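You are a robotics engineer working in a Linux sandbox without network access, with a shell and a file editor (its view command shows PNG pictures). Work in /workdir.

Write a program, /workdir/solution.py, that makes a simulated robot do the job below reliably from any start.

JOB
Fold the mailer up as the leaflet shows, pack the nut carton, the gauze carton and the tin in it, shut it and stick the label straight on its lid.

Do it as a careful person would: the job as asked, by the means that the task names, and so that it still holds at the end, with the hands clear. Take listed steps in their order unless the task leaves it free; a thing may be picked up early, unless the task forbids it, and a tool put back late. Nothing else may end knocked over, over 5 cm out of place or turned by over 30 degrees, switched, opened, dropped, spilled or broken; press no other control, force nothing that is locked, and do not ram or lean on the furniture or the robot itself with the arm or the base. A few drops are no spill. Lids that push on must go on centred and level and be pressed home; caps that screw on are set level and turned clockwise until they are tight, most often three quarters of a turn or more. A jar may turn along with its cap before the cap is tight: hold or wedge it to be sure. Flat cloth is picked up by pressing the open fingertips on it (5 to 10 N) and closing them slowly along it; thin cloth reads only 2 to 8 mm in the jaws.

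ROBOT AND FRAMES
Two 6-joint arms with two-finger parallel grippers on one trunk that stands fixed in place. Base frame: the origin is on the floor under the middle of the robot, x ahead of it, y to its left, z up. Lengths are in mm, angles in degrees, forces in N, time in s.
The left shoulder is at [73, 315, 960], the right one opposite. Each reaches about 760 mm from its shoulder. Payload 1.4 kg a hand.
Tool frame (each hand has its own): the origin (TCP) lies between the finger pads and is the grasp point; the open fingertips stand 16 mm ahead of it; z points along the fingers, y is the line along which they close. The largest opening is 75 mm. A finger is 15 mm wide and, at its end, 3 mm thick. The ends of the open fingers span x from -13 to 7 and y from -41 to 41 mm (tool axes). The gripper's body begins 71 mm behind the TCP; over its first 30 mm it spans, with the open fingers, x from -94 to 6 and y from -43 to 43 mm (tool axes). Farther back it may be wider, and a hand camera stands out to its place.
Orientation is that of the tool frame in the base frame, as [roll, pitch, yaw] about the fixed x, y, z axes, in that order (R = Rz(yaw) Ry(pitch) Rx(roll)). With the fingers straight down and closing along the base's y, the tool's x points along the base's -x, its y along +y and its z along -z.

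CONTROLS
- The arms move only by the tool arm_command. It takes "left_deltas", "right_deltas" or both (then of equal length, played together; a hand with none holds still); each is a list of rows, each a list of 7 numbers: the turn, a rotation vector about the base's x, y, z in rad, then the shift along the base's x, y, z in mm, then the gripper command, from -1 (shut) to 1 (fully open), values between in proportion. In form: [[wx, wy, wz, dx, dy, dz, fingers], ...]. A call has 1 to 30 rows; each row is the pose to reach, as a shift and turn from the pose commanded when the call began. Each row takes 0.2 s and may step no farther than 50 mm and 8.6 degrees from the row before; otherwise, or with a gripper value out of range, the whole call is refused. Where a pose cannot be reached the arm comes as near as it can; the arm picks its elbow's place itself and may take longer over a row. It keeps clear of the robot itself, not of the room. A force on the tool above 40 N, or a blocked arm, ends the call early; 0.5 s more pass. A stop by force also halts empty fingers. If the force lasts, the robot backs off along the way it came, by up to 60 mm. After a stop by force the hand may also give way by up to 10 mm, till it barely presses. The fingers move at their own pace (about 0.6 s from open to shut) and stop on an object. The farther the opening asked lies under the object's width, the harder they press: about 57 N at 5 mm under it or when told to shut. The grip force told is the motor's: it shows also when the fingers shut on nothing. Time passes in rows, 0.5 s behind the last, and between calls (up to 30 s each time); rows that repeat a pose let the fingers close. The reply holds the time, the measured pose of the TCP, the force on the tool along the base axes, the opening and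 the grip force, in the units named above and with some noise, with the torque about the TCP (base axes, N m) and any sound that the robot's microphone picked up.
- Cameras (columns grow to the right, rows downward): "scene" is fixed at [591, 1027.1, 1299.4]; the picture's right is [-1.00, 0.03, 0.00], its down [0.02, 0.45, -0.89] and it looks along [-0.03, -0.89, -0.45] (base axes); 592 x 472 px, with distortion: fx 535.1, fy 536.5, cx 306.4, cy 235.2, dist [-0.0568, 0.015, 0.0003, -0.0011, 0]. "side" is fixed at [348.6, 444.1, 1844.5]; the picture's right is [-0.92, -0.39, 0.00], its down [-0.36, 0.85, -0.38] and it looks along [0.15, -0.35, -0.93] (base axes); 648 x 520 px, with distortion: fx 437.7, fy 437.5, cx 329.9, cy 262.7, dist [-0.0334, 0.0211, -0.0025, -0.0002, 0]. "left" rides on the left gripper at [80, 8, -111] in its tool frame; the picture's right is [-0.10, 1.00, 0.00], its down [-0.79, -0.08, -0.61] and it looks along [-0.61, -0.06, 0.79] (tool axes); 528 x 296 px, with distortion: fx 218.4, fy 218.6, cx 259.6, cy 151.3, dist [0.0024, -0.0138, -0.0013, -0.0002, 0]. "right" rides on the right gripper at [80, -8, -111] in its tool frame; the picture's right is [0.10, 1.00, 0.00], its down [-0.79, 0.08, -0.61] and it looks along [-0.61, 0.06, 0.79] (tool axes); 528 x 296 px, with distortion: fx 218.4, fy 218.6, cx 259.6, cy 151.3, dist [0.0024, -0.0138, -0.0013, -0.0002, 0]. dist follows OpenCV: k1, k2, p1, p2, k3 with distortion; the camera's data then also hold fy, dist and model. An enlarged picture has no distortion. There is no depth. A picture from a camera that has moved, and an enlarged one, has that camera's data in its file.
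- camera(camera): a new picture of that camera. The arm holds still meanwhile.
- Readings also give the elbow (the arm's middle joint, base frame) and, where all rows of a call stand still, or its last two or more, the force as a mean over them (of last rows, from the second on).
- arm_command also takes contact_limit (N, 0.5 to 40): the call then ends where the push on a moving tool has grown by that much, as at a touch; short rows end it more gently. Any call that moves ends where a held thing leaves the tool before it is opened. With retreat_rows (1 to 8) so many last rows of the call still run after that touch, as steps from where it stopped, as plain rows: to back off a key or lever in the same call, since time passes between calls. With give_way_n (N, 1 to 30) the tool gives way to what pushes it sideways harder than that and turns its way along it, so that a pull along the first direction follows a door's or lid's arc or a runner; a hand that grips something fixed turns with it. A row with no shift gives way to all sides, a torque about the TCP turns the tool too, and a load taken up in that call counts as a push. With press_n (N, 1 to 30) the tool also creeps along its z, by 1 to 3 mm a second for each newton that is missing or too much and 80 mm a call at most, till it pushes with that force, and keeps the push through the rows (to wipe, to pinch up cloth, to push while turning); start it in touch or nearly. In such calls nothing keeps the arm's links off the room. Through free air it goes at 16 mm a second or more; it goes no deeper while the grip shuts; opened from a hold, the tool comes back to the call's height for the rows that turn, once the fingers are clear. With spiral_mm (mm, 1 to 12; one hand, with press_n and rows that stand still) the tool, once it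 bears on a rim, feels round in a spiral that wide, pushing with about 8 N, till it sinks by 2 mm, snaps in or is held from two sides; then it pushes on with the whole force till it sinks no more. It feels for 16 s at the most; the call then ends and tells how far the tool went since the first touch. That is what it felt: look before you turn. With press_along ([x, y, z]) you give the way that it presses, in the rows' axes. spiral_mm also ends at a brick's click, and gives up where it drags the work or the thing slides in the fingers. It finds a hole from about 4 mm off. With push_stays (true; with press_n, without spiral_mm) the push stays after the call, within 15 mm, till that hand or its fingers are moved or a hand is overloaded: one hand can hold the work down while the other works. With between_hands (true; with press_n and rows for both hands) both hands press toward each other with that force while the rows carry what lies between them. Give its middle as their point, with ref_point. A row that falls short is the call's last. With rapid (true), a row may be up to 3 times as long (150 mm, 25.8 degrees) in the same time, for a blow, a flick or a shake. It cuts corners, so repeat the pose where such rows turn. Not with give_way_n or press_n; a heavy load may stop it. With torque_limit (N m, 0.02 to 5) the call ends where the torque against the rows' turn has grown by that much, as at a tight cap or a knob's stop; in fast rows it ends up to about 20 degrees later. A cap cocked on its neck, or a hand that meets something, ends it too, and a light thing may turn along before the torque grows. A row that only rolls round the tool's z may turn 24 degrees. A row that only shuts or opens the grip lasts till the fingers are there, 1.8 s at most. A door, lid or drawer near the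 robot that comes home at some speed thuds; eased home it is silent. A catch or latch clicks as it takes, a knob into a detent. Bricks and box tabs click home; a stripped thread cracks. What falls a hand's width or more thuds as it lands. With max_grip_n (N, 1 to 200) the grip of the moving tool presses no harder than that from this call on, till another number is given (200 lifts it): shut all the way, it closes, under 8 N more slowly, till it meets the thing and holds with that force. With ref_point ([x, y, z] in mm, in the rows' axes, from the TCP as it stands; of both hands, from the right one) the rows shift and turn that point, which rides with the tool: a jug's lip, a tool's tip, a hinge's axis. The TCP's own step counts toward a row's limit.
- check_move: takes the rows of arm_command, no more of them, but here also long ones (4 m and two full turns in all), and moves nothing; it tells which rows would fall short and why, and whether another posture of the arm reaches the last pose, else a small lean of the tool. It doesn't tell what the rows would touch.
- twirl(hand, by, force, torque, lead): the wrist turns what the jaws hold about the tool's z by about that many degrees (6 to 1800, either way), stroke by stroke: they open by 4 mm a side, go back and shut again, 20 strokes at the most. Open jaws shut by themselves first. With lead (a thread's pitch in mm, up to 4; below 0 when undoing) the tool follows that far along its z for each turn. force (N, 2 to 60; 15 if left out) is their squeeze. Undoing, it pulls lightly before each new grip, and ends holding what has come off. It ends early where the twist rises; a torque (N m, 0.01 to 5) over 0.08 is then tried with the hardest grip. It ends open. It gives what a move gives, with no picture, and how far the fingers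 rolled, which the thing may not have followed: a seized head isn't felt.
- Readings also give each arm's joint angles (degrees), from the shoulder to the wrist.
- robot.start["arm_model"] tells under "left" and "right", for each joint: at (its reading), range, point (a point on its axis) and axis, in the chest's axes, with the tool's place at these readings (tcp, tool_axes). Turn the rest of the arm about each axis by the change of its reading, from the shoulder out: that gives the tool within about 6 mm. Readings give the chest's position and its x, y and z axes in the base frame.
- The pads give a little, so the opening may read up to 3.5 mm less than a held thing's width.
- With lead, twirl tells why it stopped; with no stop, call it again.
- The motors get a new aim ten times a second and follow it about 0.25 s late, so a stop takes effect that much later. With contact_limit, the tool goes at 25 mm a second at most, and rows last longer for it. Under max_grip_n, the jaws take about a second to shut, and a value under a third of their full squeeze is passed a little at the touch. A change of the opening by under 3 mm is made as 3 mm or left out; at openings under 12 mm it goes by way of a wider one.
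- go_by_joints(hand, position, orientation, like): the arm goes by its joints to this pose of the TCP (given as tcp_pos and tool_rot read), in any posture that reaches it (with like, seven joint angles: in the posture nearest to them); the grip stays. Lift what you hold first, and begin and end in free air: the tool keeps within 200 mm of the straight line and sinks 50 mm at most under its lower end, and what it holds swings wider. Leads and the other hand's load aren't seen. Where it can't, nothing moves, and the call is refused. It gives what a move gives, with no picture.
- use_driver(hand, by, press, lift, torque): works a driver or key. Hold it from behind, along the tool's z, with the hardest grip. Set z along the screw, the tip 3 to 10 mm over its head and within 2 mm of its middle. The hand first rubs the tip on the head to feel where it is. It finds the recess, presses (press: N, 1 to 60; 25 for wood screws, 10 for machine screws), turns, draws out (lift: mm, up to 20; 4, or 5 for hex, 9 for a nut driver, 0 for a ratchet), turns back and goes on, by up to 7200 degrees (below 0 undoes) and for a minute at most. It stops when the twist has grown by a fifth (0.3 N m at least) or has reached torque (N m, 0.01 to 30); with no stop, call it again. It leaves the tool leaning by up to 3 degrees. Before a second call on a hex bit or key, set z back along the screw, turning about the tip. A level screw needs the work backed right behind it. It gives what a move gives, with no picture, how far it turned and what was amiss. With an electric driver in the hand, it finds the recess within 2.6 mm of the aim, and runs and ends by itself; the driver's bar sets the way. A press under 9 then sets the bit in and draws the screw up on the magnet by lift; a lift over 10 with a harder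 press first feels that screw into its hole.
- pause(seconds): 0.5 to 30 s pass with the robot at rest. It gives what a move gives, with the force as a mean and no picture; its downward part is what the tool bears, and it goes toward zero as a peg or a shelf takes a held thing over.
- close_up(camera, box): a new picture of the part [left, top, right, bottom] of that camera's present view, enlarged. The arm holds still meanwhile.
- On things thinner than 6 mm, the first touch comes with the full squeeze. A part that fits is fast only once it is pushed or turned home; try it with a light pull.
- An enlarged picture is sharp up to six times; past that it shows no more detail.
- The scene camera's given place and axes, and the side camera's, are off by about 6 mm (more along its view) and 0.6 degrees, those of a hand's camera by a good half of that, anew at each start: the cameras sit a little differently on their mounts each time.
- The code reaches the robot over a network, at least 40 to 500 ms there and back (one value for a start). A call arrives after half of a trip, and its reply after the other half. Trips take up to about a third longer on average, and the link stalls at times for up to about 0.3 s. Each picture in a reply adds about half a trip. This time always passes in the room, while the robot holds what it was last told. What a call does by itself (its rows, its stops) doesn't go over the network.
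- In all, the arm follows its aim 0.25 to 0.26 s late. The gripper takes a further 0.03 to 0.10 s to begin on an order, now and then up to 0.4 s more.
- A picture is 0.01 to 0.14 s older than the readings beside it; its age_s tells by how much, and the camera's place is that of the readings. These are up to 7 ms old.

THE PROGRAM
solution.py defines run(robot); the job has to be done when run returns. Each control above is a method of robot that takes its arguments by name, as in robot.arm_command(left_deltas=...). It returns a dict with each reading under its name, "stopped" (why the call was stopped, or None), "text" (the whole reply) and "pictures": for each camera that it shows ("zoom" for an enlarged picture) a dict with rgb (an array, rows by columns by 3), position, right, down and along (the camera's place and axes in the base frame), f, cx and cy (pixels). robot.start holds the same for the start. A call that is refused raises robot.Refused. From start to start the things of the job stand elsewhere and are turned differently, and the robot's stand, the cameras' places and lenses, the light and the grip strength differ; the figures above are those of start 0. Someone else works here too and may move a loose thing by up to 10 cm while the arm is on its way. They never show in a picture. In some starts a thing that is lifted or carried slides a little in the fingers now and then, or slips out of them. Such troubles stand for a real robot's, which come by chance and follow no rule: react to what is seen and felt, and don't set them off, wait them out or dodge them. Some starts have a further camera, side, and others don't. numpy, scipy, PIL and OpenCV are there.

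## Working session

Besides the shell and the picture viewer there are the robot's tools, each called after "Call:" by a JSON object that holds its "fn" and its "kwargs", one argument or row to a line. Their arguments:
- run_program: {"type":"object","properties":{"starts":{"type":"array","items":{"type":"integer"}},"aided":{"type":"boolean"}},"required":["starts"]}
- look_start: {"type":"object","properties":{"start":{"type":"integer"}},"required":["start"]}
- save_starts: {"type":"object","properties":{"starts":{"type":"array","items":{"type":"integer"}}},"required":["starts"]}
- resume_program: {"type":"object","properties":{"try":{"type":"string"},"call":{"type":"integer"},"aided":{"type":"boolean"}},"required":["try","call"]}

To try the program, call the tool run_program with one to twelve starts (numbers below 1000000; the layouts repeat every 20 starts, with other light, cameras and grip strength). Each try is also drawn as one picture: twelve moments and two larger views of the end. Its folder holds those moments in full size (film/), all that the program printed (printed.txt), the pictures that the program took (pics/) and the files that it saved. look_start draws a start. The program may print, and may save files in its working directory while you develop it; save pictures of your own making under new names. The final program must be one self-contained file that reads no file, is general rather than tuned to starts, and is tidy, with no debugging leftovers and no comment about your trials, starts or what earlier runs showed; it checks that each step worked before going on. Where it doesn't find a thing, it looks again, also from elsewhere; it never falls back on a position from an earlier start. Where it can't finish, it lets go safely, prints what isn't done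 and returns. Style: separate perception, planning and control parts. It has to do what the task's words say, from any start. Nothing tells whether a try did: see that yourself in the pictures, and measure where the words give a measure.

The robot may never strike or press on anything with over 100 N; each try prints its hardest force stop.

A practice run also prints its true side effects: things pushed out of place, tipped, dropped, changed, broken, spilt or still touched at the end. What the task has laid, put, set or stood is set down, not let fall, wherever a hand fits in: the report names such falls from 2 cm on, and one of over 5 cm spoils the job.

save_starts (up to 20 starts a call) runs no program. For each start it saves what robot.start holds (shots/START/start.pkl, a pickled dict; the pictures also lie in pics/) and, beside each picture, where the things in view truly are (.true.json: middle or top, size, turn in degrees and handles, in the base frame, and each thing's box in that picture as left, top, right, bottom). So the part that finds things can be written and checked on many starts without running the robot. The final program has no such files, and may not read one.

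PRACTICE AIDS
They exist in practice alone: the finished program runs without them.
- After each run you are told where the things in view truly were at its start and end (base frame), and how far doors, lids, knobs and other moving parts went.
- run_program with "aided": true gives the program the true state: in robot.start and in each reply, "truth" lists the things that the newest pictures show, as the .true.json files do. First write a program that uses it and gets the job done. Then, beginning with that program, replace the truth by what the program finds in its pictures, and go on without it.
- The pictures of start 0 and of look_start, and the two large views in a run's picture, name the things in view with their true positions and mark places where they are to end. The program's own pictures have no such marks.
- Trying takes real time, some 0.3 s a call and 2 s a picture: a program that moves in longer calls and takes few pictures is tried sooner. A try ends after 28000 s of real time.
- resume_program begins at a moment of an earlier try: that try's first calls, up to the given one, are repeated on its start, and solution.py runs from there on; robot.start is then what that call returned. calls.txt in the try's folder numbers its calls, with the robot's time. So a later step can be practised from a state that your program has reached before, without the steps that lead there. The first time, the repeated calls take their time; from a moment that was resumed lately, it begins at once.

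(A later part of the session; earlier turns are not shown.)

```bash
cd /workdir && python3 - <<'E'
exec(open('/tmp/o.py').read())
for pl in ((400,20,-88),(400,-30,-88),(430,0,-88),(400,-30,-110)):
  w,J=offline('068','wings',pl)
  F=w.panels()['tuck']
  for lean in (0,15,30,45):
    out=[]
    for flip in (1,-1):
        R=facing(F[:3,:2]@(np.tan(np.radians(lean)),-1),flip*F[:3,2]);P=placed(R,apply(F,(10,255,1.5)))
        row=[]
        for Q in [P@frame(p=-45*UP)]+carrying(w,P,'tuck',[{}]+[dict(tuck=t,lid=-t/12) for t in (60,75,90,105)]):
            q=joints_for('left',Q);row.append(None if q is None else round(J.planner.joint_room('left',q)))
        out.append(row)
    print(pl,lean,out)
E
```

```text
(400, 20, -88) 0 [[None, -14, -12, -3, 11, -21], [None, None, 42, 32, 25, -9]]
(400, 20, -88) 15 [[-6, -8, -2, 5, 9, -22], [None, None, 54, 44, 20, -12]]
(400, 20, -88) 30 [[-2, -5, 3, 9, 5, -20], [3, 14, 43, 33, 11, -17]]
(400, 20, -88) 45 [[0, -6, 6, 12, 5, -14], [24, 33, 35, 27, 5, -19]]
(400, -30, -88) 0 [[None, None, -17, -8, 9, -15], [None, None, 40, 29, 22, -2]]
(400, -30, -88) 15 [[-12, -13, -6, 2, 14, -15], [None, None, 53, 44, 27, -5]]
(400, -30, -88) 30 [[-9, -12, 0, 7, 10, -14], [None, 6, 52, 43, 17, -9]]
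(400, -30, -88) 45 [[-9, -14, 2, 9, 9, -10], [26, 34, 43, 34, 10, -12]]
(430, 0, -88) 0 [[None, None, -11, -2, 12, -14], [None, None, 43, 34, 27, -2]]
(430, 0, -88) 15 [[None, -8, -2, 6, 14, -14], [None, None, 58, 50, 25, -6]]
(430, 0, -88) 30 [[-3, -6, 3, 9, 11, -12], [None, None, 52, 42, 16, -10]]
(430, 0, -88) 45 [[-2, -7, 5, 11, 11, -7], [18, 27, 44, 34, 10, -11]]
(400, -30, -110) 0 [[None, None, 6, 11, 16, -14], [None, None, 52, 45, 25, -6]]
(400, -30, -110) 15 [[None, None, 11, 15, 13, -13], [None, None, 47, 41, 17, -10]]
(400, -30, -110) 30 [[None, -6, 15, 17, 14, -9], [None, None, 43, 38, 13, -13]]
(400, -30, -110) 45 [[-6, 9, 17, 19, 18, -2], [None, None, 40, 36, 11, -12]]
```

```bash
cd /workdir && python3 - <<'E'
exec(open('/tmp/sub.py').read())
sub('plan',"('tuck', 24, 250, 20)","('tuck', -5, 255, 42)")
E
sed -i 's/dict(tuck=t,lid=-t\/15) for t in (0,20,40,60,80,100,120,95,70)/dict(tuck=t,lid=-t\/11) for t in (0,15,30,45,60,75,90,70,50)/; s/"tuck",68/"tuck",50/' /tmp/e.py
./mk.sh 068 wings < /tmp/e.py; ./fk.sh
```

```text
resume 068_start1 call ['450', '1147.0'] 1147.0
plan 0s z[-0.6  0.2 -0.8] x[-0.1 -1.  -0.1] g0 z[-0.6  0.2 -0.8] x[-0.1 -1.  -0.1] g0
plan 0s z[ 0.5 -0.  -0.8] x[-0.8 -0.  -0.5] g36 z[ 0.5  0.6 -0.6] x[-0.8  0.3 -0.4] g0
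0.0
plan 0s z[ 0.4  0.2 -0.9] x[-0.  -1.  -0.2] g0 z[ 0.4  0.2 -0.9] x[-0.  -1.  -0.2] g0
plan 0s z[-0.   0.6 -0.8] x[-0.  -0.8 -0.6] g0 z[-0.   0.6 -0.8] x[-0.  -0.8 -0.6] g0
calls 35 sim 104.20000000000002 cpu 1.2619237899780273
```

Call:
{"fn": "resume_program", "kwargs": {
  "try": "068_start1",
  "call": 450,
  "aided": true
}}

```text
start 1: the program ran to its end; ended at 1234 s after 34 calls; force stops 0; side effects: none; picture: runs/069_start1/film.png
truly, at the start (base frame, mm): mailer middle [404.0, -60.0, 741.0], turned -97.0 degrees; nut carton middle [609.0, 330.0, 758.0], turned 74.0 degrees; mailer inside top [408.0, -60.0, 743.0], turned -97.0 degrees; gauze carton middle [537.0, 351.0, 758.0], turned 74.0 degrees; tin middle [462.0, 372.0, 758.0], turned 74.0 degrees; label middle [484.0, -322.0, 815.0], turned -72.0 degrees; mailer right inner wall middle [379.0, -259.0, 741.0], turned to 0.0 degrees (shut 90.0, open 0.0); mailer right wall top middle [384.0, -222.0, 741.0], turned to 0.0 degrees (shut 90.0, open 0.0); label feeder middle [522.0, -309.0, 777.0], turned -72.0 degrees; mailer right outer wall middle [388.0, -183.0, 741.0], turned to -0.0 degrees (shut 90.0, open 0.0); mailer right front ear middle [303.0, -157.0, 741.0], turned to -0.0 degrees (shut 90.0, open 0.0); mailer right back ear middle [478.0, -179.0, 741.0], turned to 0.0 degrees (shut 90.0, open 0.0); order parts board middle [537.0, 351.0, 745.0], turned 74.0 degrees; mailer right lid wing middle [567.0, -184.0, 741.0], turned to 0.0 degrees (shut 90.0, open 0.0); mailer front wall middle [315.0, -49.0, 741.0], turned to 0.0 degrees (shut 90.0, open 0.0)
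truly, at the end (base frame, mm): mailer middle [318.0, 16.0, 741.0], turned -75.0 degrees; nut carton middle [310.0, 47.0, 751.0], turned 14.0 degrees; mailer inside top [322.0, 17.0, 743.0], turned -75.0 degrees; gauze carton middle [354.0, -3.0, 751.0], turned 104.0 degrees; tin middle [300.0, -16.0, 751.0], turned -1.0 degrees; label middle [484.0, -322.0, 815.0], turned -72.0 degrees; mailer right outer wall middle [341.0, -70.0, 777.0], turned to 89.7 degrees (shut 90.0, open 0.0); mailer right inner wall middle [339.0, -63.0, 779.0], turned to 99.1 degrees (shut 90.0, open 0.0); mailer right wall top middle [340.0, -67.0, 813.0], turned to 80.3 degrees (shut 90.0, open 0.0); mailer right front ear middle [310.0, -74.0, 776.0], turned to 89.5 degrees (shut 90.0, open 0.0); mailer right lid wing middle [358.0, -56.0, 861.0], turned to 84.1 degrees (shut 90.0, open 0.0); mailer back wall middle [370.0, 29.0, 777.0], turned to 91.1 degrees (shut 90.0, open 0.0); mailer lid middle [363.0, 28.0, 865.0], turned to 5.4 degrees (shut 90.0, open 0.0); mailer front wall middle [265.0, 2.0, 777.0], turned to 89.5 degrees (shut 90.0, open 0.0); mailer left lid wing middle [318.0, 97.0, 861.0], turned to 85.7 degrees (shut 90.0, open 0.0); mailer tuck flap middle [333.0, 20.0, 935.0], turned to 47.3 degrees (shut 90.0, open 0.0)
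truly, parts that move: mailer right inner wall turns from 90 (shut) to 0 (open) degrees: 0 at the start, 0 to 99.1 on the way, 99.1 at the end; mailer right wall top turns from 90 (shut) to 0 (open) degrees: 0 at the start, 0 to 80.3 on the way, 80.3 at the end; mailer right outer wall turns from 90 (shut) to 0 (open) degrees: -0 at the start, -0 to 90.4 on the way, 89.7 at the end; mailer right front ear turns from 90 (shut) to 0 (open) degrees: -0 at the start, -0 to 90.1 on the way, 89.5 at the end; mailer right back ear turns from 90 (shut) to 0 (open) degrees: 0 at the start, 0 to 90.1 on the way, 89.5 at the end; mailer right lid wing turns from 90 (shut) to 0 (open) degrees: 0 at the start, 0 to 142.2 on the way, 84.1 at the end; mailer front wall turns from 90 (shut) to 0 (open) degrees: 0 at the start, 0 to 91.1 on the way, 89.5 at the end; mailer left inner wall turns from 90 (shut) to 0 (open) degrees: 99.3 at the start, 99.2 to 99.3 on the way, 99.2 at the end
plan 0s z[-0.6  0.2 -0.8] x[-0.1 -1.  -0.1] g0 z[-0.6  0.2 -0.8] x[-0.1 -1.  -0.1] g0
plan 0s z[ 0.5 -0.  -0.8] x[-0.8 -0.  -0.5] g36 z[ 0.5  0.6 -0.6] x[-0.8  0.3 -0.4] g0
2.3
flap l[-0.1 35.6 193.9] e[1.2 11.7 2.7] F[1. 1. 3.] M[-1. -5. 1.] 0 0 tuck=18 tR=80 wR=85 beR=90 oR=90 iR=99 lid=6 B=90 wL=86 F=89
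flap l[1.7 41.4 186.9] e[-0.5 2.7 1.2] F[-2. -2. 5.] M[-1. -5. 2.] 0 0 tuck=56 lid=-2
flap l[4.2 43. 176.4] e[-1.5 1.6 0.6] F[1. 0. 4.] M[-1. -5. 1.] 0 0 tuck=86
look M[-2. -5. 1.] 0 0 feR=90 tuck=47
   saw [400.4  19.4 -87.7] F=89 B=90 tuck=47 feL=90 beL=90 oL=89 tL=80 iL=98 wL=87 feR=90 beR=90 oR=90 tR=79 iR=97 wR=85
plan 0s z[ 0.4  0.2 -0.9] x[-0.  -1.  -0.2] g0 z[ 0.4  0.2 -0.9] x[-0.  -1.  -0.2] g0
lid l[-14.2 14.9 146.8] e[3.4 6.9 5.6] F[1. 4. 1.] M[-6. -31. 2.] 9 0 lid=8 tL=80
lid l[-15.9 -27. 89.2] e[5.9 -1.9 4.6] F[-1. 2. 3.] M[0. -81. 1.] 13 0 lid=10
peak l[-15.9 -27. 89.1] e[5.9 -1.9 4.7] F[-1. 2. 3.] M[0. -81. 1.] 13 0
look M[0. -82. 1.] 13 0 lid=5
   saw [324.3  13.9 -75.3] F=88 B=92 lid=5 tuck=47 feL=89 beL=90 oL=89 tL=80 iL=98 wL=86 feR=90 beR=90 oR=90 tR=80 iR=99 wR=84
  why left z [-0.   0.5 -0.9] x [ 0.  -0.9 -0.5] [joint,self,room,arms] [  9. -21. -21. -21.] at [0 8 8 8] of 9 q [ 61.4  21.2  76.   74.6 120.   73.9]
     gap 0 {'lid': (2, -1)}
  why left z [ 0.2  0.5 -0.8] x [-0.  -0.9 -0.5] [joint,self,room,arms] [ 24. -25. -25. -25.] at [0 8 8 8] of 9 q [ 60.1  11.5  89.9  59.1 116.3  66.7]
     gap 0 {'lid': (6, -4)}
EXC Failed('no clear pose for the left hand') [('run', 1788), ('plan', 1706), ('plan', 1557), ('_why', 1720), ('choose', 839)]
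```

View /workdir/runs/069_start1/mont0.jpg

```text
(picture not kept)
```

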